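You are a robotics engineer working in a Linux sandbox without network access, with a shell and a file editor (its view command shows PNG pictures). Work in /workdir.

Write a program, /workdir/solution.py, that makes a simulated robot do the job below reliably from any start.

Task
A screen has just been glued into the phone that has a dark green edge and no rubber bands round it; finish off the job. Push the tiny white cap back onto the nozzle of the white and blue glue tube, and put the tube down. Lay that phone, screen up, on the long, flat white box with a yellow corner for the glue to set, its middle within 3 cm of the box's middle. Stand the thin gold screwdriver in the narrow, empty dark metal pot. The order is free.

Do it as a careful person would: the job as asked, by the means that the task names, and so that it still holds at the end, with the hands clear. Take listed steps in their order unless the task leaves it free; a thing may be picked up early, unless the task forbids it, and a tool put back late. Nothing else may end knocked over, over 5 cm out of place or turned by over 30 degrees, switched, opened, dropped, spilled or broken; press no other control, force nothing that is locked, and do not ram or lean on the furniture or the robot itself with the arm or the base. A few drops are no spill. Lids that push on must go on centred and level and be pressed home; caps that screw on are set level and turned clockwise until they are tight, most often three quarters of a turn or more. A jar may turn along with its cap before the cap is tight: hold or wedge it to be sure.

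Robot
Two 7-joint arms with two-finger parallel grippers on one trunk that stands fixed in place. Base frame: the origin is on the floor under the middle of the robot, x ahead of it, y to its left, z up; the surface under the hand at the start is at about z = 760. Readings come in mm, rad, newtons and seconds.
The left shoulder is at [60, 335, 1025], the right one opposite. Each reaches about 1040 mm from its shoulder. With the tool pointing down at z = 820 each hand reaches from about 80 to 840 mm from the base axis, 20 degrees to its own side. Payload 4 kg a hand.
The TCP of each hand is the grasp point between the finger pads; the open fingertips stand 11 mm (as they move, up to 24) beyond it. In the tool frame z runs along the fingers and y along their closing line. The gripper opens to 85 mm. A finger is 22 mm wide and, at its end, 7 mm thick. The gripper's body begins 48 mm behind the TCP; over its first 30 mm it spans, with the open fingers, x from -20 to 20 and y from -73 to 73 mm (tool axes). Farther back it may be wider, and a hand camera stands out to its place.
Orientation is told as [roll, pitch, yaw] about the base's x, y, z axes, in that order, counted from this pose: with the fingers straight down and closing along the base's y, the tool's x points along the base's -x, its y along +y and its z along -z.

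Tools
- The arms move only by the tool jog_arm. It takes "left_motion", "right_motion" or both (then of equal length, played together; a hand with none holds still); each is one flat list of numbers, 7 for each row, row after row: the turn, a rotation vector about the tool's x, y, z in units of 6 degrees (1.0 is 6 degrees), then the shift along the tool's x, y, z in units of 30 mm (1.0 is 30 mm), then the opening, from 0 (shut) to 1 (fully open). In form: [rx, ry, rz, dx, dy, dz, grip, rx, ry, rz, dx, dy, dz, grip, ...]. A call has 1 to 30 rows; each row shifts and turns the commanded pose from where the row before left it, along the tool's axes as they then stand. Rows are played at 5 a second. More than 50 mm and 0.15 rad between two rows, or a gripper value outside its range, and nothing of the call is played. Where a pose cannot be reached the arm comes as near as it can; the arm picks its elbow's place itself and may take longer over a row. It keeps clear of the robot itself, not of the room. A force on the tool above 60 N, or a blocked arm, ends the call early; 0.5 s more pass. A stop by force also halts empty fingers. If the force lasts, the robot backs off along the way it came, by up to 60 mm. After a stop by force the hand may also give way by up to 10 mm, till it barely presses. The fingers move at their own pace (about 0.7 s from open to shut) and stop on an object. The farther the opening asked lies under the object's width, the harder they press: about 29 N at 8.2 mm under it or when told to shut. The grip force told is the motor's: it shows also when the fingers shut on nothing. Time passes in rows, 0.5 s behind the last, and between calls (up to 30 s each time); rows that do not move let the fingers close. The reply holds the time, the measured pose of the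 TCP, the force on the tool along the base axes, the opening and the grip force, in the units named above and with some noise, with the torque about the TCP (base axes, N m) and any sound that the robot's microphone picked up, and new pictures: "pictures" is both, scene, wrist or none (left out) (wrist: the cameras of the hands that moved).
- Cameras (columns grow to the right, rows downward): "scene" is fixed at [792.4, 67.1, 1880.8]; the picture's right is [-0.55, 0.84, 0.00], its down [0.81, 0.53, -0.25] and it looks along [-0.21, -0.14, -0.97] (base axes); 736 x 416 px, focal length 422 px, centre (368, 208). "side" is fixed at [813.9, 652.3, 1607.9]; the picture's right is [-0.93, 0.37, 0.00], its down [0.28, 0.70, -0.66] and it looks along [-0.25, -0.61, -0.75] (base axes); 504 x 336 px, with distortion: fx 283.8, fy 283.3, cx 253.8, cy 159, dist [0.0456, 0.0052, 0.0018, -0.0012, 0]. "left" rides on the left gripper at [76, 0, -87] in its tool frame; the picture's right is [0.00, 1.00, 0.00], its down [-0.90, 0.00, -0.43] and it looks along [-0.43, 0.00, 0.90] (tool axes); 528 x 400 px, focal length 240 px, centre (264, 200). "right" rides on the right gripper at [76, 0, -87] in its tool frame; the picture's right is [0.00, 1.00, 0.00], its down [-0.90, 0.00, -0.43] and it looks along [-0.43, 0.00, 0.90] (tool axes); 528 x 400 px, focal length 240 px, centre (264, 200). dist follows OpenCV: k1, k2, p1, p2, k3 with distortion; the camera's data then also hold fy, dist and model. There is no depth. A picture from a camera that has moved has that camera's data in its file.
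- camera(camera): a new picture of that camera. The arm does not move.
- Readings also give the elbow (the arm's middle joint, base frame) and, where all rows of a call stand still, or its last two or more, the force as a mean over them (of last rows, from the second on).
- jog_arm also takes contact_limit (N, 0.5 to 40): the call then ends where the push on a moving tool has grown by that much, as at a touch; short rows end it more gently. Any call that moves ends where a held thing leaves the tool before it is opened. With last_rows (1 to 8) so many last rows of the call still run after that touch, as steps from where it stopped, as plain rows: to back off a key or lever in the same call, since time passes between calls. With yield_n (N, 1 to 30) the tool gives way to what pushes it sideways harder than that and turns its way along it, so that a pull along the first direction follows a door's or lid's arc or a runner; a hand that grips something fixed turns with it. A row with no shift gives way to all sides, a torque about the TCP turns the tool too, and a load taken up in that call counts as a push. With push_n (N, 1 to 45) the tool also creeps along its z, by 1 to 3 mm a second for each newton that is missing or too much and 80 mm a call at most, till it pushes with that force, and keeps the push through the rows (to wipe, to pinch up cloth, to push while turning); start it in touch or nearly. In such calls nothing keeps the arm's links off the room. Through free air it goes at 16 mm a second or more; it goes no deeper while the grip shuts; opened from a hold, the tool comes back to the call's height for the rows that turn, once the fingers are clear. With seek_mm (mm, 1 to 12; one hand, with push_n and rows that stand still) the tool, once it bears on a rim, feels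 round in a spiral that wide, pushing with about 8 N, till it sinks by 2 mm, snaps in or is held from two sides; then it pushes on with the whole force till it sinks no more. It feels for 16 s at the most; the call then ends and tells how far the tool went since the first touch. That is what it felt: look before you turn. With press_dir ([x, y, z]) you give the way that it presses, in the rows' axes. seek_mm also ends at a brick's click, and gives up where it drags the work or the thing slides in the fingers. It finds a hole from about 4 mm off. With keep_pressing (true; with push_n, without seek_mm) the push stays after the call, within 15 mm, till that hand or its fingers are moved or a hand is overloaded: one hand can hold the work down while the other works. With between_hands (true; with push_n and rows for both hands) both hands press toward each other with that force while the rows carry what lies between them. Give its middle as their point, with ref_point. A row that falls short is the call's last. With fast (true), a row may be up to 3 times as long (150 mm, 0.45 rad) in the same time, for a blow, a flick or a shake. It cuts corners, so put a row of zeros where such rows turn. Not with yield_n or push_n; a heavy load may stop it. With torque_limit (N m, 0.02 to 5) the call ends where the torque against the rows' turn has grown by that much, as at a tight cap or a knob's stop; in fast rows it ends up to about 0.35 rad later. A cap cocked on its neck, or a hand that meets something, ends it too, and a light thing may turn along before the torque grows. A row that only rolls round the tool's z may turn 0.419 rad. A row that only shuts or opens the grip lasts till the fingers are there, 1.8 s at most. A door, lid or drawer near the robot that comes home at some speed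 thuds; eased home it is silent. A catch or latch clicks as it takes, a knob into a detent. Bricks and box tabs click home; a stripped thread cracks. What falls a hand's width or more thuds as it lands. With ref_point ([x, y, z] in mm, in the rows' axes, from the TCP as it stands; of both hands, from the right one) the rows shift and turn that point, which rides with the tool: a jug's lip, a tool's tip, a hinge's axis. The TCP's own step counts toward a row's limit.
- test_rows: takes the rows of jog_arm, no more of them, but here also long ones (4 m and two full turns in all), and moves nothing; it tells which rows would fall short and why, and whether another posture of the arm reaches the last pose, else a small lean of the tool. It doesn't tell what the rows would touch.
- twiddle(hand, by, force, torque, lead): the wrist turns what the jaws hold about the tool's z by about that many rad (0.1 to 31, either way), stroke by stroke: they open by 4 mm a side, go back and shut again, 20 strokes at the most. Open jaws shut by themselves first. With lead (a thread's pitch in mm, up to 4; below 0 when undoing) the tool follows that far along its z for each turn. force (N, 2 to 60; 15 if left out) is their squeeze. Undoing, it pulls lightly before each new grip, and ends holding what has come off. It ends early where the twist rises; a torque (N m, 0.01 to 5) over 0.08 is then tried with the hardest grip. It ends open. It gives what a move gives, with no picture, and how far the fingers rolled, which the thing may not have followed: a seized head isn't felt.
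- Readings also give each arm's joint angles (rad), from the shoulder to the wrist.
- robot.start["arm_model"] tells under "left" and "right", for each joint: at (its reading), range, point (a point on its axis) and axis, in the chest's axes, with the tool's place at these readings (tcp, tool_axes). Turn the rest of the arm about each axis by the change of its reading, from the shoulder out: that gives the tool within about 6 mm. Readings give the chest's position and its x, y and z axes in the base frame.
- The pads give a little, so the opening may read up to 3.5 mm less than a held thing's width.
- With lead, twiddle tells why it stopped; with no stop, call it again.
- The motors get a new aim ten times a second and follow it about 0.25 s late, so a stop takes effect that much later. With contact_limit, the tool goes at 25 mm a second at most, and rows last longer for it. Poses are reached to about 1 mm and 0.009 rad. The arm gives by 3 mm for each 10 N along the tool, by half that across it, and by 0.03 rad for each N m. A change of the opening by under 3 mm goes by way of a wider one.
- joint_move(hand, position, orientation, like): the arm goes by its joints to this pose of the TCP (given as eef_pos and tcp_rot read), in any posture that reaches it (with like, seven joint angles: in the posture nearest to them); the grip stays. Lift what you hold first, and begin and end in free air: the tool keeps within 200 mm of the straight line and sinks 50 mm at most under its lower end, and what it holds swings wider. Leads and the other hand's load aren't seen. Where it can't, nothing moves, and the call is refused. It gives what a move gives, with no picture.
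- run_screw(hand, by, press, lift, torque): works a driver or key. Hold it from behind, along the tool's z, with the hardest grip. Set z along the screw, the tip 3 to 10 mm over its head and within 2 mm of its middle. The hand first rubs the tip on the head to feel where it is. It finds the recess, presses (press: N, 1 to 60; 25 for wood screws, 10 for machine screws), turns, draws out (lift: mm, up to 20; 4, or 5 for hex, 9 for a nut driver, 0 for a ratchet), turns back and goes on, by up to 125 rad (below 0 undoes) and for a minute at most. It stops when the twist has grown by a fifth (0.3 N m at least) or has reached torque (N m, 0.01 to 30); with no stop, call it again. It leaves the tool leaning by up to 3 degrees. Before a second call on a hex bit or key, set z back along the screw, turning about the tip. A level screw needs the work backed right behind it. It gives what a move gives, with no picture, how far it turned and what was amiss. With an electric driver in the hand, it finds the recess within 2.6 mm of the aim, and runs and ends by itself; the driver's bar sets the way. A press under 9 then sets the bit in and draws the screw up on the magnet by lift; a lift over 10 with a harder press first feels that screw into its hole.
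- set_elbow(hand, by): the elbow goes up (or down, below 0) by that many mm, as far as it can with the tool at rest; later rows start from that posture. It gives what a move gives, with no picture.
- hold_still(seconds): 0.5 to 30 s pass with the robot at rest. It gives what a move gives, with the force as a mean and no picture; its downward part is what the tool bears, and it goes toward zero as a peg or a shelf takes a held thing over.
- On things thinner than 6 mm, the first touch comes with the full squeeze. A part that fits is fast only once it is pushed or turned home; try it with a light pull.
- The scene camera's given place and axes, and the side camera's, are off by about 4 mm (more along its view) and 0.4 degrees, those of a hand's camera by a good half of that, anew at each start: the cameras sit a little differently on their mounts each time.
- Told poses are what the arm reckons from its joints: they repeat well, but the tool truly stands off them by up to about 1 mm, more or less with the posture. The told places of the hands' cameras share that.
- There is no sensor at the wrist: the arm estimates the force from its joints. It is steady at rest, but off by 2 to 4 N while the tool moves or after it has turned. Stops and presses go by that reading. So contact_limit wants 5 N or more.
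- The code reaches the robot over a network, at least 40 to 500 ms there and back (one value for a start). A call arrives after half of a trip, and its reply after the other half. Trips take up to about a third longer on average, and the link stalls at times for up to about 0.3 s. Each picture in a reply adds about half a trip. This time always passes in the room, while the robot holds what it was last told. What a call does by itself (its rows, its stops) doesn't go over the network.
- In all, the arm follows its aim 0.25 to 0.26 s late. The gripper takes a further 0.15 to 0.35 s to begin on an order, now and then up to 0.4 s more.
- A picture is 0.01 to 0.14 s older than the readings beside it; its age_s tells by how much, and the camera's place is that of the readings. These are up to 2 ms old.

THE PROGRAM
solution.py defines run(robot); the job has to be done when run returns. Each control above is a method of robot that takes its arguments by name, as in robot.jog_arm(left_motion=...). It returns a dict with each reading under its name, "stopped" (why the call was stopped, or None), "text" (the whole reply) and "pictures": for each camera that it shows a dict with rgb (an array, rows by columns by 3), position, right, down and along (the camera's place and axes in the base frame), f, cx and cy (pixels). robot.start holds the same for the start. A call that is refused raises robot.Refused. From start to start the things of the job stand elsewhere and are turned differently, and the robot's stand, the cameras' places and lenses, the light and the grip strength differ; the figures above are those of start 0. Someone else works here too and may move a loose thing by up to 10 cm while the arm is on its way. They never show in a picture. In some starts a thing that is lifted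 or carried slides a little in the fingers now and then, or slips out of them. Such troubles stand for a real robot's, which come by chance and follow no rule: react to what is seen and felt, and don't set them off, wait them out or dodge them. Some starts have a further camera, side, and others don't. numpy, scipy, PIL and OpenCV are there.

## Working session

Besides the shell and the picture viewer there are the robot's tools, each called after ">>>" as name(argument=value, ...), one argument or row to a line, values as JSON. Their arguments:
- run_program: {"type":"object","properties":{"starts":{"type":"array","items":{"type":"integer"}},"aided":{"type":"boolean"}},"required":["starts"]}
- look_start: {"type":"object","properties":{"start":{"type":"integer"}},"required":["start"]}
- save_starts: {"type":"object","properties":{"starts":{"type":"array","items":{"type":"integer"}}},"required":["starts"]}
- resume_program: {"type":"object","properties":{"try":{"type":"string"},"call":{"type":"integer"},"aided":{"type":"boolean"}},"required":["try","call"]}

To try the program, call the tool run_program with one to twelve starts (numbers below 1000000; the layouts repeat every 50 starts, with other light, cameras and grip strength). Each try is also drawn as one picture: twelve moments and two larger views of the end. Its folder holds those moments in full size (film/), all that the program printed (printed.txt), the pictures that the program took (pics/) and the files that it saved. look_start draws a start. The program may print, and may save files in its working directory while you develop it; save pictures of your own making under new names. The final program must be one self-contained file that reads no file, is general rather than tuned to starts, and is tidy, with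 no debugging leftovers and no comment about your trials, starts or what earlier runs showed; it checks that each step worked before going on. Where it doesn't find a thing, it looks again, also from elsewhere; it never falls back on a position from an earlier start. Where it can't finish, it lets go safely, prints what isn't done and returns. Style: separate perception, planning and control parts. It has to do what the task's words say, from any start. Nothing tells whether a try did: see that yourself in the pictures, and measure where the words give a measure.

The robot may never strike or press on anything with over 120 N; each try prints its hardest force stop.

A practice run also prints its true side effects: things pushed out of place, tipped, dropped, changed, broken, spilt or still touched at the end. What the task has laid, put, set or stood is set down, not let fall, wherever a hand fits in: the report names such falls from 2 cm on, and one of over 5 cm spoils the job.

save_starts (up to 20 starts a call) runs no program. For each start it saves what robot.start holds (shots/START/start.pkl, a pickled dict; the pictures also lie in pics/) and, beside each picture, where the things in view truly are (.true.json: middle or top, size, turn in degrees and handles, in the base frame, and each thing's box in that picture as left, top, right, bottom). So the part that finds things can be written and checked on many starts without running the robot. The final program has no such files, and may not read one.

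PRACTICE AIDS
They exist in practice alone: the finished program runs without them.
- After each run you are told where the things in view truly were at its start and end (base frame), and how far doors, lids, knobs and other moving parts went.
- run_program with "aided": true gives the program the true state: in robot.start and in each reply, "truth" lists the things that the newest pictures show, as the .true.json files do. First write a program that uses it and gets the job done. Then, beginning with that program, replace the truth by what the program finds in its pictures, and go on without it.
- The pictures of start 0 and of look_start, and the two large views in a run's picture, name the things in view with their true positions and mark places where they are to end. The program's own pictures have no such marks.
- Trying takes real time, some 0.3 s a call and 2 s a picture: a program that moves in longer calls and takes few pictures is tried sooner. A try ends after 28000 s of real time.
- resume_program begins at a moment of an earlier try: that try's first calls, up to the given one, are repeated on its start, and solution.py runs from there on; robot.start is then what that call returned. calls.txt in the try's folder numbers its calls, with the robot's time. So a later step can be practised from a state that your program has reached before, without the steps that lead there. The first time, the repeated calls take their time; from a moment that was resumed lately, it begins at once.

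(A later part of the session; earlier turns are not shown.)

```bash
cd /workdir && cat src/22_plan.py
```

```text
@functools.lru_cache(maxsize=64)
def hand_points(gap):
    """Points that fill the finger pads, and points that fill the rest of the hand."""
    clouds = []
    for part in hand_parts(gap):
        for axis in range(3):
            near, far = part.take(0, axis), part.take(1, axis)
            count = 2 + int(np.linalg.norm(far - near, axis=-1).max() / (6 if len(clouds) < 2 else 16))
            part = np.linspace(near, far, count, axis=axis)
        clouds.append(part.reshape(-1, 3))
    return np.vstack(clouds[:2]), np.vstack(clouds[2:])


def leaning(yaw, lean):
    """The tool pointing down and leaning towards this heading, with its camera on that side."""
    return axes_from(heading(yaw) * np.sin(lean) - Z * np.cos(lean), heading(yaw))


def pinch_pose(spot, yaw, lean, width, lowest):
    """The tool pose whose pads hold the spot squarely, with the fingertips ending at the height lowest."""
    rotation, slope = leaning(yaw, lean), max(abs(lean), 1e-3)
    depth = spot[2] - lowest
    towards = np.sign(lean) if lean else 1.0
    middle = (min(22 * np.cos(slope), depth / np.tan(slope)) - depth * np.tan(slope)) / 2
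    corner = spot - heading(yaw) * towards * middle - Z * depth
    return frame(corner - rotation @ [-11 * towards, 0, finger_reach(width)], rotation)


@dataclass
class Grip:
    """How a kind of thing is held: its width there, the range of gaps that mean it is held, the opening to come
    with, and the fingertips' height over its support."""
    width: float
    least: float
    most: float
    opening: float
    floor: float


GRIPS = {"tube": Grip(35, 15, 45, 56, 2.0), "cap": Grip(10.5, 4, 14, 34, 4.0),
         "driver": Grip(7, 2.5, 12, 28, 0.6), "phone": Grip(74, 60, 79, 85, 0.8)}
HOVER = 60.0


@dataclass
class Grasp:
    side: str
    tool: np.ndarray
    thing: Thing
    cost: float

    def tool_for(self, thing_pose):
        return thing_pose @ np.linalg.inv(self.thing.pose) @ self.tool

    def load(self, thing, tool):
        """The thing in the tool frame after the fingers, really standing at tool, have centred and squared it."""
        pose = np.linalg.inv(self.tool) @ self.thing.pose
        pose[[0, 2], 3] = apply(np.linalg.inv(tool), thing.centre)[[0, 2]]
        return thing.at(pose)


@dataclass
class Push:
    side: str
    start: np.ndarray
    way: np.ndarray
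    outcome: Thing


class Planner:
    """Chooses grasps, places and paths that the arms reach and that keep clear of what is on the bench."""

    REACH = 715.0
    HAND_LENGTH = 309.5
    SIDE_LIMIT = 650.0

    def __init__(self, kinematics, bench):
        self.kinematics, self.bench = kinematics, bench

    def clearance(self, tool, gap, ignore=(), load=None, side_limit=SIDE_LIMIT):
        """The least distance from the hand, and from points that it carries, to the things around."""
        pads, body = (apply(tool, cloud) for cloud in hand_points(gap))
        points = np.vstack([pads, body] + ([] if load is None else [apply(tool, load)]))
        if np.abs(points[:, 1]).max() > side_limit:
            return -np.inf
        return min(self.bench.distance(points, ignore), 2 * (body[:, 2].min() - BENCH_Z))

    def costs(self, side, tools, gap, ignore=(), rise=HOVER, least=5.0):
        """What each tool pose costs, coming down on it from this much higher; infinite where it can't be taken."""
        tools = np.array(tools)
        raised = tools.copy()
        raised[:, 2, 3] += rise
        joints, margin = self.kinematics[side].solve(np.concatenate([tools, raised]))
        margin = np.minimum(margin, 2.75 - np.abs(joints[:, 6])).reshape(2, -1).min(0)
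        crossing = -OUTWARD[side] * np.stack([tools[:, 1, 3], tools[:, 1, 3] - self.HAND_LENGTH * tools[:, 1, 2]])
        costs = np.full(len(tools), np.inf)
        for k in np.flatnonzero((margin > 0) & (crossing[0] < 290) & (crossing[1] < 270)):
            room = min(self.clearance(shifted(tools[k], Z * up), gap, ignore) for up in (0, 30))
            if room > least:
                costs[k] = 2 * max(0, 0.3 - margin[k]) + max(0, 20 - room) / 12 + max(0, crossing[:, k].max()) / 500
        return costs

    def within_reach(self, side, tool):
        """The pose, drawn level towards the shoulder as far as is needed to reach it."""
        arm = tool[:3, 3] - tool[:3, 2] * self.HAND_LENGTH - self.kinematics[side].shoulder
        excess = np.linalg.norm(arm[:2]) - np.sqrt(max(self.REACH ** 2 - arm[2] ** 2, 0))
        return shifted(tool, -unit(arm * [1, 1, 0]) * max(excess, 0))

    def overhead(self, side, tool):
        """The pose, raised well over everything on the bench."""
        return self.within_reach(side, shifted(tool, Z * max(0, BENCH_Z + 230 - tool[2, 3])))

    @staticmethod
    def parking(side):
        return frame([440, OUTWARD[side] * 430, BENCH_Z + 240], leaning(0, 0.2))

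    def route(self, side, start, joints, end, gap, load=None, ignore=()):
        """The lowest clear path between two poses that keeps the wrist within its range, or None."""
        kinematics = self.kinematics[side]
        hint = kinematics.yaw_between(joints, kinematics.solve(end)[0][0])
        cloud = np.vstack([*hand_points(gap)] + ([] if load is None else [load]))
        level = straight_path(start, end, hint)
        far = pose_gap(start, end)[0] > 60 or pose_gap(start, end)[1] > 0.3
        floor = BENCH_Z + (25 if load is not None or not far else 115)
        for lift in range(0, 161, 20):
            lows = np.array([apply(pose, cloud)[:, 2].min() for pose in level])
            path = [self.within_reach(side, shifted(pose, Z * max(0, floor + lift - low)))
                    for pose, low in zip(level, lows)]
            *rooms, first, last = (self.clearance(pose, gap, ignore, load, self.SIDE_LIMIT + 30)
                                   for pose in path + [start, end])
            if min(rooms) > (25 if far else min(15, first - 1, last - 1)):
                return path + [end]
        return None

    def grasps(self, thing, sides, along, yaws, leans, liked_lean):
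        """The grasps of a thing at a spot along its length, best first. Leans are in degrees."""
        grip = GRIPS[thing.name]
        spot = thing.centre + thing.axis * along
        support = thing.corners()[:, 2].min() if thing.name == "phone" else BENCH_Z
        choices = list(itertools.product(yaws, leans))
        lowest = support + (0.6 if thing.name == "cap" and not thing.upright else grip.floor)
        tools = [pinch_pose(spot, yaw, np.radians(lean), grip.width, lowest) for yaw, lean in choices]
        ignore = [thing.name] + (["box"] if support > BENCH_Z + 5 else [])
        found = [Grasp(side, tool, thing, cost + abs(lean - liked_lean) / 60)
                 for side in sides
                 for tool, (_, lean), cost in zip(tools, choices, self.costs(side, tools, grip.opening, ignore, least=3))
                 if cost < np.inf]
        return sorted(found, key=lambda grasp: grasp.cost)

    def middle_grasps(self, thing):
        """Any grasp across a thing, as near to its middle as there is room for."""
        yaws = thing.yaw + np.radians(range(0, 360, 45 if thing.upright else 180))
        for along in {"tube": (10, 25, -8), "driver": (-12, 6, -36), "phone": (0, 22, -22), "cap": (0,)}[thing.name]:
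            grasps = self.grasps(thing, SIDES, along, yaws, range(-15, 51, 5), 0)
            if grasps:
                return grasps
        return []

    def tube_grasp(self, tube):
        """A grasp for the left hand that leaves the nozzle free and in its camera's view, or None."""
        return next(iter(self.grasps(tube, ["left"], 10, [tube.yaw + np.pi], range(0, 41, 5), 15)), None)

    def cap_grasp(self, cap):
        """A grasp for the right hand that leaves the mouth free, or None."""
        if cap.upright:
            grasps = self.grasps(cap, ["right"], 0, np.radians(range(0, 360, 15)), range(0, 31, 5), -30)
        else:
            grasps = self.grasps(cap, ["right"], 0, [cap.yaw], range(30, 51, 5), 50)
        return next(iter(grasps), None)

    def driver_grasps(self, driver):
        """Grasps at the handle's end, with the tip in the camera's view."""
        return self.grasps(driver, SIDES, -36, [driver.yaw], range(20, 51, 5), 30)

    def placement(self, grasp, targets, ignore=(), rise=HOVER):
        """The best of the (thing's pose, cost) targets for this grasp, as (cost, thing's pose)."""
        tools = [grasp.tool_for(pose) for pose, _ in targets]
        costs = self.costs(grasp.side, tools, GRIPS[grasp.thing.name].opening, [grasp.thing.name, *ignore], rise)
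        costs += [cost for _, cost in targets]
        return costs.min(), targets[costs.argmin()][0]

    def transfer(self, grasps, place):
        """The grasp that is best both for picking and for the placement that place(grasp) finds, or None."""
        totals = [grasp.cost + place(grasp)[0] for grasp in grasps]
        return grasps[int(np.argmin(totals))] if totals and min(totals) < np.inf else None

    def into_pot(self, grasp):
        pot = self.bench["pot"]
        targets = [(Thing.standing("driver", pot.centre, yaw, BENCH_Z + POT_FLOOR).pose, 0.0)
                   for yaw in np.radians(range(0, 360, 12))]
        return self.placement(grasp, targets, ["pot"], rise=95)

    def onto_box(self, grasp):
        box = self.bench["box"]
        targets = [(Thing.lying("phone", box.centre, box.yaw + off, BENCH_Z + box.size[2]).pose,
                    1.5 * abs(wrap(off, np.pi))) for off in np.radians(range(0, 360, 6))]
        return self.placement(grasp, targets, ["box"], rise=45)

    def driver_grasp(self, driver):
        return self.transfer(self.driver_grasps(driver), self.into_pot)

    def phone_grasp(self, phone):
        return self.transfer(self.middle_grasps(phone), self.onto_box)

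    def meeting(self, tube_grasp, cap_grasp):
        """Where the tube is held out and how the cap comes onto it, as the poses of the two when joined.

        The left hand can wait there while the right hand takes the cap.
        """
        best, least = None, np.inf
        spins = np.radians(range(-180, 180, 15))
        for dx, y, height, rise in itertools.product((110, 60, 160), (-10, 50, -70, 120, -140, 190), (85, 130),
                                                     np.radians([30, 45, 15])):
            nozzle = np.array([0, -np.cos(rise), np.sin(rise)])
            mouth = np.array([self.bench.near_edge + dx, y, BENCH_Z + height])
            tube = frame(mouth - nozzle * SIZES["tube"][0] / 2, turn(Z, -np.pi / 2) @ turn(Y, -rise))
            left = tube_grasp.tool_for(tube)
            cost = (abs(dx - 110) + abs(y + 10) + height - 85) / 200 + abs(rise - np.radians(30))
            if cost >= least or self.bench.distance(tube_grasp.thing.at(tube).points(), ["tube", "cap"]) < 12:
                continue
            if min(hands_apart(left, shifted(cap_grasp.tool, Z * up), mouth) for up in (0, HOVER)) < 40:
                continue
            cost += self.costs("left", [left], GRIPS["tube"].opening, ["tube", "cap"], rise=20, least=20)[0]
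            if cost >= least:
                continue
            caps = [cap_seat(tube) @ frame([0, 0, 0], turn(X, spin)) for spin in spins]
            rights = [cap_grasp.tool_for(cap) for cap in caps]
            costs = sum(self.costs("right", [shifted(tool, nozzle * back) for tool in rights], GRIPS["cap"].opening,
                                   ["tube", "cap"], rise=20, least=15) for back in (0, 60))
            costs += [cost + 1 - tool[0, 0] for tool in rights]
            for k in np.argsort(costs):
                if costs[k] < least and hands_apart(left, rights[k]) > 12:
                    best, least = (tube, caps[k]), costs[k]
        if best is None:
            raise Trouble("there is no place for the two hands to meet")
        return best

    @staticmethod
    def cap_tool(tube, cap_grasp, back, offset=(0, 0)):
        """The tool pose that holds the cap's mouth in line with the nozzle, this far before its seat."""
        cap = cap_grasp.thing
        rotation = axes_from(-tube.axis, cap.pose[:3, 1]) @ axes_from(X, Y).T
        centre = apply(tube.pose, [(tube.size[0] + cap.size[0]) / 2 + back, *offset])
        return cap_grasp.tool_for(frame(centre, rotation))

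    def free_places(self, thing, yaws, near):
        """The thing as it would rest on free places of the bench, those near this point first."""
        spots = [(self.bench.near_edge + depth, y) for depth in range(65, 216, 30) for y in range(-420, 421, 30)]
        spots.sort(key=lambda spot: np.linalg.norm(spot - near[:2]))
        places = (thing.resting(spot, yaw) for spot, yaw in itertools.product(spots, yaws))
        return (place for place in places if self.bench.has_room(place, 22))

    def relocation(self, thing, suits):
        """A grasp and a free place on the bench from which the thing can be taken as suits(thing) demands."""
        grasps = self.middle_grasps(thing)
        near = 0.7 * np.array([self.bench.near_edge + 110, 0, BENCH_Z]) + 0.3 * thing.centre
        yaws = np.radians([0] if thing.upright else [45, 0, 90, 135, 180, 225, 270, 315])
        for goal in itertools.islice(self.free_places(thing, yaws, near), 200 if grasps else 0):
            if suits(goal):
                grasp = self.transfer(grasps, lambda grasp: self.placement(grasp, [(goal.pose, 0.0)]))
                if grasp:
                    return grasp, goal
        return None

    def unblocking(self, thing):
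        """The relocation of a neighbour that keeps the hands from this thing, or None."""
        for name in sorted(GRIPS.keys() & self.bench.things.keys() - {thing.name}):
            neighbour = self.bench[name]
            if neighbour.distance(thing.points()).min() < 70:
                others = {key: other for key, other in self.bench.things.items() if key != name}
                freed = Planner(self.kinematics, replace(self.bench, things=others))
                if freed.middle_grasps(thing) or freed.push(thing, freed.middle_grasps):
                    relocation = self.relocation(neighbour, lambda goal: thing.distance(goal.points()).min() > 110)
                    if relocation:
                        return relocation
        return None

    def near_home(self, grasp, home):
        """The best placement of a thing on, or just beside, the place where it used to rest."""
        targets = []
        for dx, dy, off in itertools.product((0, -18, 18), (0, -18, 18), (0, -0.2, 0.2)):
            place = home.resting(home.centre + [dx, dy, 0], home.yaw + off)
            if self.bench.distance(place.points(), [home.name]) > 8:
                targets.append((place.pose, np.hypot(dx, dy) / 30 + 2 * abs(off)))
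        return self.placement(grasp, targets) if targets else (np.inf, None)

    def anywhere(self, grasp, origin):
        """A pose in which a held thing can be put down: where it came from, or else on a free place nearby."""
        cost, pose = self.near_home(grasp, origin)
        places = self.free_places(origin, origin.yaw + np.radians([0, 45, -45, 90, -90]), grasp.thing.centre)
        while cost == np.inf:
            targets = [(place.pose, k / 20) for k, place in enumerate(itertools.islice(places, 20))]
            if not targets:
                return origin.pose
            cost, pose = self.placement(grasp, targets)
        return pose

    def push(self, thing, suits):
        """A pull on the far side of a lying thing, with shut fingers, after which it suits or is at least nearer."""
        across = thing.pose[:3, 1] * -np.sign(thing.pose[0, 1])
        length, width, height = thing.size
        fallback = None
        for distance, share in itertools.product((25, 40, 55, 70, 90, 110), (0.7, -0.7, 0.4, -0.4, 0.0)):
            touch = thing.centre + heading(thing.yaw) * share * length / 2 - across * width / 2
            sweep = slide(thing, touch, across * distance)
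            if not all(self.bench.has_room(stage, 6, margin=0) for stage in sweep):
                continue
            done = suits(sweep[-1]) and suits(sweep[-2])
            if not done and fallback and sweep[-1].centre[0] >= fallback.outcome.centre[0]:
                continue
            push = self.push_from(touch, across, distance, sweep[-1])
            if push and done:
                return push
            fallback = push or fallback
        return fallback

    def push_from(self, touch, across, distance, outcome):
        yaw, run_up = np.arctan2(-across[1], -across[0]), 12.0
        choices = list(itertools.product(np.radians([0, 15, -15, 30, -30]), np.radians(range(0, 51, 5))))
        tools = []
        for off, lean in choices:
            rotation = leaning(yaw + off, lean)
            corner = touch - across * (run_up + 6 * np.tan(lean) + 7 * abs(np.sin(off)))
            tools.append(frame([*corner[:2], BENCH_Z + 2] - rotation @ [-11, 0, finger_reach(0)], rotation))
        way = across * (distance + run_up)
        best, least = None, np.inf
        for side in SIDES:
            costs = (self.costs(side, tools, 0, [outcome.name]) + [abs(off) + lean for off, lean in choices]
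                     + self.costs(side, [shifted(tool, way) for tool in tools], 0, [outcome.name]))
            if costs.min() < least:
                best, least = Push(side, tools[costs.argmin()], way, outcome), costs.min()
        return best


def cap_seat(tube_pose):
    """The pose of the cap when it sits on the tube."""
    return tube_pose @ frame([(SIZES["tube"][0] + SIZES["cap"][0]) / 2, 0, 0], turn(Z, np.pi))


def hands_apart(left, right, *left_load):
    """The least distance between the hand that holds the tube and the hand that is open for the cap."""
    clouds = [apply(tool, np.vstack(hand_points(gap)))
              for tool, gap in ((left, GRIPS["tube"].width), (right, GRIPS["cap"].opening))]
    return spatial.cKDTree(np.vstack([clouds[0], *left_load])).query(clouds[1])[0].min()


def slide(thing, touch, way):
    """The stages that a flat thing passes when one point of it is pushed along the bench."""
    steps = int(np.linalg.norm(way) / 8) + 1
    gyration = (0.38 * np.hypot(*thing.size[:2])) ** 2
    grabbed = apply(np.linalg.inv(thing.pose), touch)
    stages = [thing]
    for _ in range(steps):
        now = stages[-1]
        lever = now.pose[:3, :3] @ grabbed
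        sideways = np.array([-lever[1], lever[0]])
        shift = np.linalg.solve(np.eye(2) + np.outer(sideways, sideways) / gyration, way[:2] / steps)
        stages.append(Thing.lying(thing.name, now.centre[:2] + shift, now.yaw + sideways @ shift / gyration))
    return stages
```

```bash
cd /workdir && cat src/30_control.py src/40_job.py
```

```text
# ======================================================================================================
# Control
# ======================================================================================================

class Hand:
    """One arm with its gripper. It keeps track of the commanded pose, from which the robot counts its rows."""

    def __init__(self, rig, side):
        self.rig, self.side = rig, side
        self.aim = self.pose
        self.opening = FULL_GAP
        self.load = None

    def reading(self, name):
        return self.rig.readings[f"{self.side}_{name}"]

    @property
    def pose(self):
        rotation = Rotation.from_euler("xyz", self.reading("tcp_rot")).as_matrix() @ TOOL_DOWN
        return frame(self.reading("eef_pos"), rotation)

    @property
    def gap(self):
        return self.reading("finger_gap")

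    @property
    def joints(self):
        return np.array(self.reading("joint angles"))

    @property
    def held(self):
        """The thing in the fingers, in the base frame."""
        return self.load.at(self.pose @ self.load.pose)

    @held.setter
    def held(self, thing):
        self.load = thing.at(np.linalg.inv(self.pose) @ thing.pose)

    @property
    def grasp(self):
        return Grasp(self.side, self.pose, self.held, 0.0)

    def is_at(self, pose, within):
        distance, angle = pose_gap(self.pose, pose)
        return distance < within and angle < within / 100

    def play(self, poses, **options):
        """Plays one run of rows. Returns whether it went on to its end."""
        rows = []
        for before, after in zip([self.aim] + poses, poses):
            step = np.linalg.inv(before) @ after
            rows += [*turn_vector(step[:3, :3]) / np.radians(6), *step[:3, 3] / 30, self.opening / FULL_GAP]
        reply = self.rig.call("jog_arm", pictures="none", **{f"{self.side}_motion": np.array(rows).tolist()}, **options)
        if not reply["stopped"] and not self.is_at(poses[-1], 2.5):
            self.rig.call("hold_still", seconds=0.5)
        ended = not reply["stopped"] and ("contact_limit" in options or self.is_at(poses[-1], 8))
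        self.aim = poses[-1] if ended else self.pose
        self.rig.check_loads()
        return ended

    def follow(self, path, step=40.0):
        """Follows a path through free air, where any standing error shows how the commanded pose really lies."""
        if not all(self.play(run) for run in timed([self.aim] + path, step)):
            return False
        self.aim = between(self.aim, self.pose, 0.3 if self.is_at(self.aim, 1.5) else 0.8)
        return True

    def move(self, target, step=25.0):
        for _ in range(2):
            if not self.follow([target], step):
                raise Trouble(f"the {self.side} arm was held up")
            if self.is_at(target, 1.5):
                return

    def feel(self, target, limit=8.0):
        """Moves slowly until the target is reached or something is touched. Returns whether it touched."""
        return not all(self.play(run, contact_limit=limit) for run in timed([self.aim, target], 8.0))

    def set_opening(self, gap):
        self.opening = gap
        self.play([self.aim] * 3)

    def release(self):
        opening, self.load = GRIPS[self.load.name].opening, None
        self.set_opening(opening)

    def change_posture(self, target):
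        """Goes to a pose by the joints, ending with the elbow up. Returns whether there was a way."""
        angles = Rotation.from_matrix(target[:3, :3] @ TOOL_DOWN).as_euler("xyz")
        joints = self.rig.kinematics[self.side].solve(target)[0][0]
        try:
            self.rig.call("joint_move", hand=self.side, position=target[:3, 3].tolist(),
                          orientation=angles.tolist(), like=joints.tolist())
        except self.rig.robot.Refused:
            return False
        self.aim = self.pose
        self.rig.check_loads()
        return True


class Rig:
    """The link to the robot, with its latest readings."""

    def __init__(self, robot):
        self.robot, self.readings, self.sounds = robot, dict(robot.start), []
        chest = frame(robot.start["chest position"], np.array(robot.start["chest axes"]).T)
        self.kinematics = {side: Kinematics(robot.start["arm_model"][side], chest) for side in SIDES}
        self.hands = {side: Hand(self, side) for side in SIDES}

    def call(self, control, **arguments):
        reply = getattr(self.robot, control)(**arguments)
        self.readings.update(reply)
        self.sounds += re.findall(r"\w+", str(reply.get("heard", "")))
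        if reply.get("stopped"):
            for hand in self.hands.values():
                hand.aim = hand.pose
        return reply

    def check_loads(self):
        for hand in self.hands.values():
            if hand.load and hand.gap < GRIPS[hand.load.name].least:
                thing, hand.load = hand.held, None
                raise Slip(thing)

    def picture(self, camera):
        return self.call("camera", camera=camera)["pictures"][camera]


# ======================================================================================================
# The job
# ======================================================================================================

class Worker:
    """Looks, travels, picks and puts, and keeps the knowledge of the bench up to date while it does."""

    # Where a hand's camera is taken to look over the bench: y on its own side, and the tool's lean in degrees.
    VIEWPOINTS = ((130, 25.5), (265, 42), (400, 25.5))
    # Each new survey is made from somewhere else.
    SURVEY_SHIFTS = ((0, 0, 0), (45, -60, -45), (-10, 55, -25), (70, 20, -70))

    def __init__(self, robot):
        self.rig = Rig(robot)
        self.hands = self.rig.hands
        self.bench = Bench()
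        self.planner = Planner(self.rig.kinematics, self.bench)
        self.eyes = Eyes(self.bench)
        self.survey_shifts = itertools.cycle(self.SURVEY_SHIFTS)
        self.origins = {}

    def look(self, camera):
        hands = {side: (hand.pose, hand.gap) for side, hand in self.hands.items()}
        return self.eyes.view(camera, self.rig.picture(camera), hands)

    def survey(self):
        """Looks over the whole bench, again and again while something is missing."""
        for _ in range(3):
            shift, views = np.array(next(self.survey_shifts)), [self.look("scene")]
            self.eyes.find_near_edge(views)
            for side, hand in self.hands.items():
                for y, lean in self.VIEWPOINTS:
                    rotation = leaning(0, np.radians(lean))
                    camera = (shift + [self.bench.near_edge + 25, y, BENCH_Z + 345]) * [1, OUTWARD[side], 1]
                    self.travel(hand, frame(camera - rotation @ CAMERA_MOUNT, rotation))
                    views.append(self.look(side))
                self.park(hand)
            self.eyes.survey(views)
            if not self.bench.missing:
                return

    def check(self, name, hand):
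        """The thing as the hand's camera now sees it."""
        thing = self.eyes.find_again(self.bench[name], [self.look(hand.side)])
        if thing is None:
            raise Trouble(f"the {name} is not where it was")
        self.bench.things[name] = thing
        return thing

    def travel(self, hand, target, ignore=()):
        load = hand.load.points() if hand.load else None
        gap = hand.gap if hand.load else max(hand.gap, hand.opening)
        for _ in range(2):
            path = self.planner.route(hand.side, hand.aim, hand.joints, target, gap, load, ignore)
            if path is None:
                raise Trouble(f"the {hand.side} hand has no clear way")
            if hand.follow(path):
                return
            if self.rig.readings["stopped"]:
                break
            hand.follow([self.planner.overhead(hand.side, hand.aim)])
            hand.change_posture(self.planner.overhead(hand.side, target))
        raise Trouble(f"the {hand.side} arm was held up")

    def park(self, hand):
        target = self.planner.parking(hand.side)
        if not hand.is_at(target, 10):
            self.travel(hand, target)
        if hand.opening < FULL_GAP:
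            hand.set_opening(FULL_GAP)
        if abs(hand.joints[2]) > 0.6:
            hand.change_posture(target)

    def hand_for(self, side, opening):
        """The hand of this side, with the other one out of its way unless that is holding something."""
        for other in self.hands.values():
            if other.side != side and not other.load:
                self.park(other)
        self.hands[side].opening = opening
        return self.hands[side]

    def pick(self, grasp):
        name, grip = grasp.thing.name, GRIPS[grasp.thing.name]
        hand = self.hand_for(grasp.side, grip.opening)
        self.travel(hand, shifted(grasp.tool, Z * HOVER))
        hand.move(shifted(grasp.tool_for(self.check(name, hand).pose), Z * 25))
        thing = self.check(name, hand)
        tool = grasp.tool_for(thing.pose)
        hand.feel(tool)
        if not hand.is_at(tool, 4):
            raise Trouble(f"the fingers did not get down beside the {name}")
        hand.set_opening(0)
        if not grip.least < hand.gap < grip.most:
            hand.set_opening(grip.opening)
            raise Trouble(f"the fingers did not close on the {name}")
        hand.load = grasp.load(thing, hand.pose)
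        self.origins[name] = self.bench.things.pop(name)
        hand.move(shifted(hand.aim, Z * 35), step=12)
        return hand

    def put(self, hand, pose, ignore=()):
        self.travel(hand, shifted(hand.grasp.tool_for(pose), Z * 28), ignore)
        self.lower(hand, pose)

    def lower(self, hand, pose):
        """Feels down until the held thing rests in this pose, lets go of it and rises."""
        thing, tool = hand.held.at(pose), hand.grasp.tool_for(pose)
        hand.feel(shifted(tool, -Z * 1.5), limit=7)
        if not hand.is_at(tool, 18):
            raise Trouble(f"something is in the way of the {thing.name}")
        hand.release()
        self.bench.things[thing.name] = thing
        hand.move(shifted(hand.aim, Z * HOVER))

    def grasp_for(self, name, plan):
        """What plan(thing) finds, once the thing has been moved or drawn to where it finds something."""
        planner = self.planner
        for _ in range(6):
            thing = self.bench[name]
            if grasp := plan(thing):
                return grasp
            relocation = planner.relocation(thing, plan)
            if not relocation and (push := planner.push(thing, plan if name == "phone" else planner.middle_grasps)):
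                self.draw_near(push)
            elif relocation := relocation or planner.unblocking(thing):
                self.put(self.pick(relocation[0]), relocation[1].pose)
            else:
                break
        raise Trouble(f"the {name} is out of reach")

    def draw_near(self, push):
        name, hand = push.outcome.name, self.hand_for(push.side, 0)
        self.travel(hand, shifted(push.start, Z * 25))
        hand.feel(push.start)
        if not hand.is_at(push.start, 4):
            raise Trouble(f"the fingers did not get down behind the {name}")
        hand.feel(shifted(push.start, push.way), limit=20)
        hand.move(shifted(hand.aim, -unit(push.way) * 4))
        hand.move(shifted(hand.aim, Z * HOVER))
        self.park(hand)
        self.survey()

    def recover(self, trouble):
        """Sets down whatever is held, away from where something has fallen, and parks both hands."""
        for _ in range(4):
            if isinstance(trouble, Slip):
                self.bench.clutter.append(Thing("fallen", frame([*trouble.thing.centre[:2], BENCH_Z]), (180, 180, 24)))
            try:
                for hand in sorted(self.hands.values(), key=lambda hand: (bool(hand.load), hand.side == "left")):
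                    if hand.load:
                        self.put(hand, self.planner.anywhere(hand.grasp, self.origins[hand.load.name]))
                    self.park(hand)
                return
            except Trouble as next_trouble:
                trouble = next_trouble
                for hand in self.hands.values():
                    hand.follow([self.planner.within_reach(hand.side, shifted(hand.aim, Z * 20))])


class Job(Worker):
    """The steps of the job, each with the test that tells whether it is done."""

    TRIES = 6
    # Where the cap is tried, across the nozzle, when it does not go on at once.
    CAP_SEARCH = ((0, 0), (0, 0), (0, 4.5), (0, -4.5), (4.5, 0), (-4.5, 0))

    def __init__(self, robot):
        super().__init__(robot)
        self.tube_home = None

    def cap_tube(self):
        planner, left, right = self.planner, self.hands["left"], self.hands["right"]
        self.grasp_for("cap", planner.cap_grasp)
        self.pick(self.grasp_for("tube", planner.tube_grasp))
        cap_grasp = planner.cap_grasp(self.bench["cap"])
        tube, cap = planner.meeting(left.grasp, cap_grasp)
        self.travel(left, left.grasp.tool_for(tube))
        self.pick(cap_grasp)
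        self.travel(right, shifted(right.grasp.tool_for(cap), tube[:3, 0] * 60))
        try:
            self.join(left, right)
        finally:
            right.follow([shifted(right.aim, tube[:3, 0] * 45)], step=15)
        self.bench.capped = self.eyes.cap_is_on(left.held, [self.look("left")])
        self.park(right)
        self.put(left, planner.anywhere(left.grasp, self.tube_home))

    def join(self, left, right):
        """Pushes the cap onto the nozzle and lets go of it once it holds."""
        for offset in self.CAP_SEARCH:
            right.move(self.planner.cap_tool(left.held, right.grasp, 32))
            left.held, right.held = self.eyes.find_pair(left.held, right.held, [self.look(side) for side in SIDES])
            rest, axis = left.pose, left.held.axis
            start = self.planner.cap_tool(left.held, right.grasp, 17, offset)
            right.move(start)
            self.rig.sounds.clear()
            if right.feel(shifted(start, -axis * 58), limit=17) and self.holds(left, right, axis):
                right.release()
                return
            right.move(shifted(start, axis * 15), step=10)
            left.move(rest)
        raise Trouble("the cap would not snap onto the nozzle")

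    def holds(self, left, right, axis):
        """Whether the tube comes along with a light pull on the cap."""
        left_before, right_before = left.pose, right.aim
        right.feel(shifted(right_before, axis * 5), limit=20)
        came = (left.pose - left_before)[:3, 3] @ axis
        right.feel(right_before, limit=20)
        return "pop" not in self.rig.sounds and came > (1.0 if "snap" in self.rig.sounds else 3.0)

    def stand_driver(self):
        hand = self.pick(self.grasp_for("driver", self.planner.driver_grasp))
        cost, pose = self.planner.into_pot(hand.grasp)
        if cost == np.inf:
            raise Trouble("the pot is out of reach")
        self.travel(hand, shifted(hand.grasp.tool_for(pose), Z * 95))
        for height in (80, None):
            pose[:2, 3] = self.check("pot", hand).centre[:2]
            hand.held = self.eyes.find_held(hand.held, hand.pose, [self.look(hand.side)])
            if height:
                hand.move(shifted(hand.grasp.tool_for(pose), Z * height))
        tool = hand.grasp.tool_for(pose)
        hand.move(shifted(tool, Z * 80))
        hand.feel(shifted(tool, -Z * 4), limit=6)
        if not hand.is_at(tool, 15):
            raise Trouble("the screwdriver did not go down into the pot")
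        self.check("pot", hand)
        hand.release()
        hand.move(shifted(hand.aim, Z * 25 - hand.aim[:3, 2] * 35), step=12)
        self.bench.potted = self.eyes.driver_is_in(self.bench["pot"], [self.look(hand.side)])
        hand.move(shifted(hand.aim, Z * 40))

    def lay_phone(self):
        hand = self.pick(self.grasp_for("phone", self.planner.phone_grasp))
        cost, pose = self.planner.onto_box(hand.grasp)
        if cost == np.inf:
            raise Trouble("the box is out of reach")
        self.travel(hand, shifted(hand.grasp.tool_for(pose), Z * 28), ["box"])
        hand.move(shifted(hand.grasp.tool_for(pose), Z * 12))
        hand.held = self.eyes.find_held(hand.held, hand.pose, [self.look(hand.side)])
        pose[:2, 3] = self.check("box", hand).centre[:2]
        self.lower(hand, pose)

    def return_tube(self):
        def place(grasp):
            return self.planner.near_home(grasp, self.tube_home)

        hand = self.pick(self.grasp_for("tube", lambda tube: self.planner.transfer(self.planner.middle_grasps(tube), place)))
        self.put(hand, self.planner.anywhere(hand.grasp, self.tube_home))

    def phone_is_on_box(self):
        phone, box = (self.bench.things.get(name) for name in ("phone", "box"))
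        return bool(phone and box) and np.linalg.norm(phone.centre - box.centre - Z * 13) < 22

    def tube_is_home(self):
        tube, home = self.bench.things.get("tube"), self.tube_home
        return not (tube and home) or (np.linalg.norm(tube.centre - home.centre) < 38 and tube.axis @ home.axis > 0.93)

    def run(self):
        steps = {"the cap is not on the tube": (lambda: self.bench.capped, self.cap_tube),
                 "the screwdriver is not in the pot": (lambda: self.bench.potted, self.stand_driver),
                 "the phone is not on the box": (self.phone_is_on_box, self.lay_phone),
                 "the tube is not back in its place": (self.tube_is_home, self.return_tube)}
        tries = dict.fromkeys(steps, 0)
        for hand in self.hands.values():
            if not hand.change_posture(self.planner.parking(hand.side)):
                self.park(hand)
        for _ in range(self.TRIES * len(steps)):
            try:
                self.survey()
                self.tube_home = self.tube_home or self.bench.things.get("tube")
                pending = [fault for fault, (done, _) in steps.items() if not done() and tries[fault] < self.TRIES]
                if not pending:
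                    break
                for fault in sorted(pending, key=lambda fault: tries[fault] // 3):
                    tries[fault] += 1
                    steps[fault][1]()
                for hand in self.hands.values():
                    self.park(hand)
            except Trouble as trouble:
                print(f"Trying again: {trouble}.")
                self.recover(trouble)
        faults = [fault for fault, (done, _) in steps.items() if not done()]
        print("Not done: " + "; ".join(faults) + "." if faults else "The job is done.")


def run(robot):
    Job(robot).run()
```

```bash
cd /workdir && cat dev/log.py dev/stub.py dev/truth.py dev/aided.sh dev/mock.py src/20_kin.py; ls runs runs/013_start8 | head -120
```

```text
# ---- dev only: logging and picture saving
import os,sys,time,traceback
LOGF=None; TRUTH={}; STATE=dict(n=0,job=None,tag='')
def log(*a):
    print(*a,file=LOGF,flush=True)
def true_of(name):
    return next((t for t in TRUTH.values() if NAMES.get(t['name'])==name),None)
_run=run
def run(robot):
    global LOGF
    LOGF=open('log.txt','w')
    for t in robot.start.get('truth',[]) or []: TRUTH[t['name']]=t
    job=Job(robot); STATE['job']=job; rig=job.rig; call=rig.call
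    def logged(control,**a):
        r=call(control,**a)
        for t in r.get('truth',[]) or []: TRUTH[t['name']]=t
        if control!='camera':
            h=[s for s in SIDES if s+'_motion' in a or a.get('hand')==s]
            extra=[l[:150] for l in r['text'].split('\n') if not l.startswith(('left_','right_','chest','time_s','left joints','right joints'))]
            if not h: log(f"  {r['time_s']:.0f} {control}",*extra)
            for s in h:
                H=job.hands[s]; inh=''
                for G in job.hands.values():
                    t=G.load and true_of(G.load.name)
                    if t and t in (r.get('truth') or []): inh+=f" [{G.load.name} {(apply(np.linalg.inv(G.pose),t['centre'])-G.load.centre).round(0)} y{t['yaw']} t{t['tilt']}]"
                log(f"  {r['time_s']:.0f} {s[0]} {control[:4]} {H.pose[:3,3].round(1)} gap {H.gap} F {H.reading('wrist_force')} q {H.joints.round(1)}",inh,*extra)
        return r
    rig.call=logged
    pic=rig.picture
    def picture(c):
        p0=pic(c); p=dict(p0); p['truth']=dict(TRUTH); p['hands']={s:(h.pose,h.gap,h.load and (h.load.name,h.load.pose)) for s,h in job.hands.items()}
        p['rgb']=cv2.imencode('.png',p['rgb'])[1]; p['camera']=c; p['near_edge']=job.bench.near_edge
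        p['bench']={n:t.pose for n,t in job.bench.things.items()}
        st=[f for f in traceback.extract_stack() if f.name not in('picture','look','<listcomp>','g','<genexpr>')]
        fr=sys._getframe(2); tag=st[-1].name+(fr.f_locals.get('name','') if st[-1].name=='check' else '')
        pickle.dump(p,open(f"{STATE['n']:03d}_{tag}_{c}.pkl",'wb')); log('   pic',STATE['n'],tag,c); STATE['n']+=1
        return p0
    rig.picture=picture
    for nm in ('pick','put','draw_near','recover','cap_tube','stand_driver','lay_phone','return_tube','survey','holds'):
        def wrapf(nm=nm,f=getattr(job,nm)):
            def g(*a,**k):
                d=''
                if nm=='pick': d=f"{a[0].thing.name} {a[0].side} lean {np.degrees(np.arccos(-a[0].tool[2,2])):.0f}"
                if nm=='recover': d=str(a[0])
                if nm=='holds': l0=a[0].pose
                log(nm.upper(),d); r=f(*a,**k)
                if nm=='holds': log('HOLDS',r,rig.sounds)
                return r
            return g
        setattr(job,nm,wrapf())
    if 'hook' in globals(): hook(job)
    try: job.run()
    except Exception as e:
        log(traceback.format_exc()); print('CRASH',repr(e)[:100])
class Eyes:
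    def __init__(self,bench): self.bench=bench
    def view(self,camera,picture,hands): return picture
    def find_near_edge(self,views):
        if not self.bench.near_edge: self.bench.near_edge=round((true_of('tube')['centre'][0]-650)/50)*50+527
    def now(self): return true_things(TRUTH.values())
    def survey(self,views):
        th,cl=self.now(); b=self.bench; b.clutter=cl
        b.capped=b.capped or ('cap' in th and np.linalg.norm(th['cap'].centre-cap_seat(th['tube'].pose)[:3,3])<6)
        b.potted=th['driver'].centre[2]>800
        if b.capped: th.pop('cap',None)
        if b.potted: th.pop('driver')
        b.things=th
    def find_again(self,thing,views):
        t=self.now()[0][thing.name]
        if thing.name=='phone' and t.axis@thing.axis<0: t=t.at(t.pose@frame([0,0,0],turn(Z,np.pi)))
        if t.upright or thing.name=='pot': t=thing.at(frame(t.centre,thing.pose[:3,:3]))
        if np.linalg.norm(t.centre-thing.centre)>12 or t.axis@thing.axis<0.95:
            log('MOVED',thing.name,thing.centre.round(),t.centre); return None
        return t
    def find_held(self,thing,tool,views): return thing
    def find_pair(self,tube,cap,views): return tube,cap
    def cap_is_on(self,tube,views): return True
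    def driver_is_in(self,pot,views): return True


import json,glob,pickle
NAMES={'glue tube':'tube','glue cap':'cap','pentalobe screwdriver':'driver','green phone':'phone','screen box':'box','steel pot':'pot'}
def true_things(lst):
    out={};clutter=[]
    for t in lst:
        n=NAMES.get(t['name']); c=np.array(t['centre']); y=np.radians(t.get('yaw',0))
        if n=='tube': th=Thing.lying(n,c,y-np.pi/2); th.pose[2,3]=c[2]
        elif n=='cap':
            th=Thing.standing(n,c) if t['tilt']<45 else Thing.lying(n,c,y+np.pi/2); th.pose[2,3]=c[2]
        elif n=='driver':
            th=Thing.lying(n,c,y+np.pi); th.pose[2,3]=c[2]
        elif n: th=Thing.lying(n,c,y); th.pose[2,3]=c[2]
        else:
            if t['name']=='watch display': clutter.append(Thing('clutter',frame([*c[:2],772]),(40,46,24)))
            continue
        out[n]=th
    return out,clutter
def start_truth(s):
    th={}
    for f in glob.glob(f'/workdir/shots/{s}/pics/*.true.json'):
        for t in json.load(open(f))['things']: th[t['name']]=t
    c=np.array(th['glue tube']['centre']); o=np.round((c-[650,-61,768])/50)*50
    th.setdefault('glue cap',dict(name='glue cap',centre=list(o+[630,-150,769]),yaw=-90,tilt=0))
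    th.setdefault('watch display',dict(name='watch display',centre=list(o+[620,-280,764]),yaw=-90,tilt=0))
    return list(th.values()),o
cat src/00_base.py src/05_things.py src/18_bench.py dev/truth.py dev/stub.py src/20_kin.py src/22_plan.py src/30_control.py src/40_job.py dev/log.py $1 > solution.py
"""Kinematic mock for logic tests of the aided (stub) build: python3 dev/mock.py start [slip name,...]"""
import sys,os,pickle,numpy as np
sys.path.insert(0,'/workdir'); import solution as S
from solution import *
class Mock:
    class Refused(Exception): pass
    def __init__(self,s,slips=(),seed=0):
        self.start=pickle.load(open(f'/workdir/shots/{s}/start.pkl','rb')); lst,o=start_truth(s)
        self.th,_=true_things(lst); self.extra=[t for t in lst if t['name']=='watch display']
        rig=Rig(self); self.kin=rig.kinematics; self.pose={s:h.pose for s,h in rig.hands.items()}; self.gap={s:85. for s in SIDES}
        self.held={s:None for s in SIDES}; self.t=0; self.capped=False; self.slips=list(slips); self.rng=np.random.default_rng(seed); self.n=0
        self.start['truth']=self.truth()
    def truth(self):
        inv={v:k for k,v in NAMES.items()}; out=list(self.extra)
        for n,t in self.th.items():
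            off={'tube':90,'driver':-180,'cap':-90}.get(n,0)
            out.append(dict(name=inv[n],centre=t.centre.tolist(),yaw=round(np.degrees(t.yaw)+off),tilt=0 if (n!='cap' or t.upright) else 97))
        return out
    def reply(self,stopped=None,heard=None):
        self.t+=2; self.n+=1
        for s in SIDES:
            if self.held[s]: self.th[self.held[s].name]=self.held[s].at(self.pose[s]@self.held[s].pose)
        if self.capped and not self.held['right']: self.th['cap']=self.th['cap'].at(cap_seat(self.th['tube'].pose))
        r=dict(time_s=self.t,stopped=stopped,text='',truth=self.truth())
        if heard: r['heard']=heard
        for s in SIDES:
            q,m=self.kin[s].solve(self.pose[s])
            if m[0]<-0.1: print('  unreachable',s,self.pose[s][:3,3].round())
            r.update({s+'_eef_pos':self.pose[s][:3,3].tolist(),s+'_tcp_rot':Rotation.from_matrix(self.pose[s][:3,:3]@TOOL_DOWN).as_euler('xyz').tolist(),s+'_finger_gap':self.gap[s],s+'_joint angles':q[0].tolist(),s+'_wrist_force':[0,0,0]})
        return r
    def camera(self,camera): return dict(pictures={camera:dict(rgb=np.zeros((2,2,3),np.uint8))},truth=self.truth())
    def hold_still(self,seconds): return self.reply()
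    def joint_move(self,hand,position,orientation,like):
        self.pose[hand]=frame(position,Rotation.from_euler('xyz',orientation).as_matrix()@TOOL_DOWN); return self.reply()
    def jog_arm(self,pictures,left_motion=None,right_motion=None,contact_limit=None):
        s='left' if left_motion else 'right'; rows=np.array(left_motion or right_motion).reshape(-1,7); assert len(rows)<=30
        for r in rows:
            assert np.linalg.norm(r[3:6])*30<=50 and np.linalg.norm(r[:3])*np.radians(6)<=0.15,r
            step=frame(r[3:6]*30,Rotation.from_rotvec(r[:3]*np.radians(6)).as_matrix()); old=self.pose[s]; self.pose[s]=old@step
            h=self.held[s]
            if h:
                w=h.at(self.pose[s]@h.pose)
                if self.slips and self.slips[0]==h.name and w.centre[2]>800 and self.rng.random()<0.05 and not (h.name=='cap' and self.capped):
                    self.slips.pop(0); self.held[s]=None; self.gap[s]=0; sp={'cap':45,'driver':25}.get(h.name,8)
                    self.th[h.name]=Thing.lying(h.name,w.centre+self.rng.normal(0,sp,3),w.yaw+self.rng.normal(0,sp/20)); print('  slip',h.name,self.th[h.name].centre.round(),round(np.degrees(self.th[h.name].yaw))); return self.reply('left the tool')
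                if h.name=='cap' and self.held['left']:
                    if self.capped: self.pose['left']=shifted(self.pose['left'],(self.pose[s]-old)[:3,3])
                    elif np.linalg.norm(w.centre-cap_seat(self.th['tube'].pose)[:3,3])<4.2: self.capped=True; return self.reply('force','snap')
            if not h and self.gap[s]==0:
                tip=apply(self.pose[s],[-11,0,24]); way=(self.pose[s]-old)[:3,3]
                for n,t in self.th.items():
                    if n in GRIPS and tip[2]<766 and abs(way[2])<0.1 and way[0]<0 and t.distance(tip[None])[0]<2: self.th[n]=slide(t,tip,way)[-1]
            g=r[6]*85
            if h and g>0: self.reply(); self.held[s]=None
            if not h and g==0 and self.gap[s]>0:
                for n,t in self.th.items():
                    if n in GRIPS and t.distance(apply(self.pose[s],[[0,0,finger_reach(GRIPS[n].width)-3],[-9,0,finger_reach(GRIPS[n].width)-2]])).min()<3: self.held[s]=t.at(np.linalg.inv(self.pose[s])@t.pose)
            self.gap[s]=GRIPS[self.held[s].name].width if self.held[s] else g
        return self.reply()
if __name__=='__main__':
    os.makedirs('/tmp/mock',exist_ok=True); os.chdir('/tmp/mock'); import time
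    for s in sys.argv[1].split(','):
        t0=time.time(); m=Mock(int(s),sys.argv[2].split(',') if len(sys.argv)>2 else (),int(s)); S.TRUTH.clear(); print('==',s,end=' '); S.run(m); print('   ',m.n,'calls',round(time.time()-t0),'s')
# ======================================================================================================
# Planning
# ======================================================================================================

class Kinematics:
    """Forward and inverse kinematics of one arm, for many poses at once."""

    REST = np.array([0.0, 0.8, 0.0, 1.1, 0.0, 1.2, 0.0])
    LEAST_BEND = 0.33

    def __init__(self, model, chest):
        self.at = np.array(model["at"])
        self.limits = np.array(model["range"])
        self.limits[3, 0] = self.LEAST_BEND - 0.1
        self.points = apply(chest, model["point"])
        self.axes = unit(np.array(model["axis"]) @ chest[:3, :3].T)
        tool_axes = np.array(model["tool_axes"])
        self.tool = chest @ frame(model["tcp"], axes_from(tool_axes[2], tool_axes[0]))
        self.shoulder = self.points[1]

    def forward(self, joints):
        """Tool poses, and the points and axes of the joints, for rows of joint angles."""
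        moved = np.tile(np.eye(4), (len(joints), 1, 1))
        points, axes = [], []
        for point, axis, angles in zip(self.points, self.axes, (joints - self.at).T):
            points.append(moved[:, :3, :3] @ point + moved[:, :3, 3])
            axes.append(moved[:, :3, :3] @ axis)
            step = np.tile(np.eye(4), (len(joints), 1, 1))
            step[:, :3, :3] = Rotation.from_rotvec(np.outer(angles, axis)).as_matrix()
            step[:, :3, 3] = point - step[:, :3, :3] @ point
            moved = moved @ step
        return moved @ self.tool, np.stack(points, 1), np.stack(axes, 1)

    def solve(self, targets):
        """Joint angles with the elbow up, and how far they stay from their limits (below 0: out of reach)."""
        targets = np.asarray(targets).reshape(-1, 4, 4)
        joints = np.tile(self.REST, (len(targets), 1))
        for _ in range(30):
            tool, points, axes = self.forward(joints)
            error = np.hstack([(targets[:, :3, 3] - tool[:, :3, 3]) / 300,
                               turn_vector(targets[:, :3, :3] @ tool[:, :3, :3].transpose(0, 2, 1))])
            jacobian = np.concatenate([np.cross(axes, tool[:, None, :3, 3] - points) / 300, axes], 2)
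            normal = jacobian @ jacobian.transpose(0, 2, 1) + np.diag([1e-4, 1e-4, 1, 1e-4, 1e-4, 1e-4, 1e-4])
            pull = (jacobian @ error[:, :, None])[:, :, 0]
            pull[:, 2] -= joints[:, 2]
            step = np.linalg.solve(normal, pull[:, :, None])[:, :, 0]
            step /= np.maximum(1, np.abs(step[:, :6]).max(1, keepdims=True) / 0.4)
            joints += step
            joints[:, :6] = np.clip(joints[:, :6], *self.limits[:6].T)
            joints[:, 6] = wrap(joints[:, 6])
        margin = np.minimum(joints - self.limits[:, 0], self.limits[:, 1] - joints).min(1) - 0.1
        margin[np.linalg.norm(error, axis=1) > 0.004] = -1
        return joints, margin

    def yaw_between(self, start, end):
        """The turn about the vertical that the tool makes when the joints go straight from start to end."""
        tool = self.forward(np.linspace(start, end, 25))[0][:, :3, :3]
        return turn_vector(tool[1:] @ tool[:-1].transpose(0, 2, 1))[:, 2].sum()


def straight_path(start, end, yaw_hint=0.0):
    """Poses along a straight line, turning about the vertical in the sense that is nearest to the hint."""
    _, _, qz, qw = Rotation.from_matrix(end[:3, :3] @ start[:3, :3].T).as_quat()
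    yaw = yaw_hint + wrap(2 * np.arctan2(qz, qw) - yaw_hint)
    lean = turn_vector(turn(Z, -yaw) @ end[:3, :3] @ start[:3, :3].T)
    way = end[:3, 3] - start[:3, 3]
    count = 1 + int(max(np.linalg.norm(way) / 30, np.hypot(yaw, np.linalg.norm(lean)) / 0.13))
    return [frame(start[:3, 3] + way * s, turn(Z, yaw * s) @ Rotation.from_rotvec(lean * s).as_matrix() @ start[:3, :3])
            for s in np.linspace(0, 1, count + 1)]


def timed(path, step):
    """The path as runs of up to 30 rows, each of which speeds up and slows down gently."""
    gaps = np.array([pose_gap(a, b) for a, b in zip(path, path[1:])])
    progress = np.concatenate([[0], np.cumsum(np.maximum(gaps[:, 0] / step, gaps[:, 1] / 0.13) + 1e-6)])
    turning = Slerp(progress, Rotation.from_matrix(np.array(path)[:, :3, :3]))
    bounds = np.linspace(0, progress[-1], 2 + int(progress[-1] / 25))
    runs = []
    for first, last in zip(bounds, bounds[1:]):
        count = int(np.ceil(last - first + min(3, 2 * np.sqrt(last - first))))
        speeds = np.minimum(np.minimum(np.arange(count), np.arange(count)[::-1]) + 1, 4)
        stations = np.minimum(first + (last - first) * np.cumsum([*speeds, 0]) / speeds.sum(), last)
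        places = np.column_stack([np.interp(stations, progress, row) for row in np.array(path)[:, :3, 3].T])
        runs.append([frame(*pose) for pose in zip(places, turning(stations).as_matrix())])
    return runs


runs:
003_start0
004_start0
005_start0
006_start0
007_start0
008_start2
009_start0
010_start0
010_start1
010_start3
010_start4
010_start5
010_start7
011_start5
012_start11
012_start14
012_start15
012_start21
012_start23
012_start27
012_start34
012_start4
012_start5
012_start7
012_start8
012_start9
013_start11
013_start14
013_start15
013_start21
013_start23
013_start27
013_start34
013_start4
013_start5
013_start7
013_start8
013_start9

runs/013_start8:
000_survey_scene.pkl
001_survey_left.pkl
002_survey_left.pkl
003_survey_left.pkl
004_survey_right.pkl
005_survey_right.pkl
006_survey_right.pkl
007_checktube_left.pkl
008_checktube_left.pkl
009_checkcap_right.pkl
010_checkcap_right.pkl
011_survey_scene.pkl
012_survey_left.pkl
013_survey_left.pkl
014_survey_left.pkl
015_survey_right.pkl
016_survey_right.pkl
017_survey_right.pkl
018_checkcap_right.pkl
019_checkcap_right.pkl
020_survey_scene.pkl
021_survey_left.pkl
022_survey_left.pkl
023_survey_left.pkl
024_survey_right.pkl
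025_survey_right.pkl
026_survey_right.pkl
027_checkcap_left.pkl
028_checkcap_left.pkl
029_survey_scene.pkl
030_survey_left.pkl
031_survey_left.pkl
032_survey_left.pkl
033_survey_right.pkl
034_survey_right.pkl
035_survey_right.pkl
036_checkdriver_right.pkl
037_checkdriver_right.pkl
038_checkpot_right.pkl
039_stand_driver_right.pkl
040_checkpot_right.pkl
041_stand_driver_right.pkl
042_checkpot_right.pkl
043_stand_driver_right.pkl
044_checkphone_left.pkl
045_checkphone_left.pkl
046_lay_phone_left.pkl
047_checkbox_left.pkl
048_checktube_right.pkl
049_checktube_right.pkl
050_checkcap_right.pkl
051_checkcap_right.pkl
052_checktube_left.pkl
053_checktube_left.pkl
054_checkcap_right.pkl
055_survey_scene.pkl
056_survey_left.pkl
057_survey_left.pkl
058_survey_left.pkl
059_survey_right.pkl
060_survey_right.pkl
061_survey_right.pkl
062_checktube_left.pkl
063_checktube_left.pkl
064_checkcap_right.pkl
065_checkcap_right.pkl
066_survey_scene.pkl
067_survey_left.pkl
068_survey_left.pkl
069_survey_left.pkl
070_survey_right.pkl
071_survey_right.pkl
072_survey_right.pkl
073_checkcap_left.pkl
074_checkcap_left.pkl
075_survey_scene.pkl
076_survey_left.pkl
077_survey_left.pkl
078_survey_left.pkl
```

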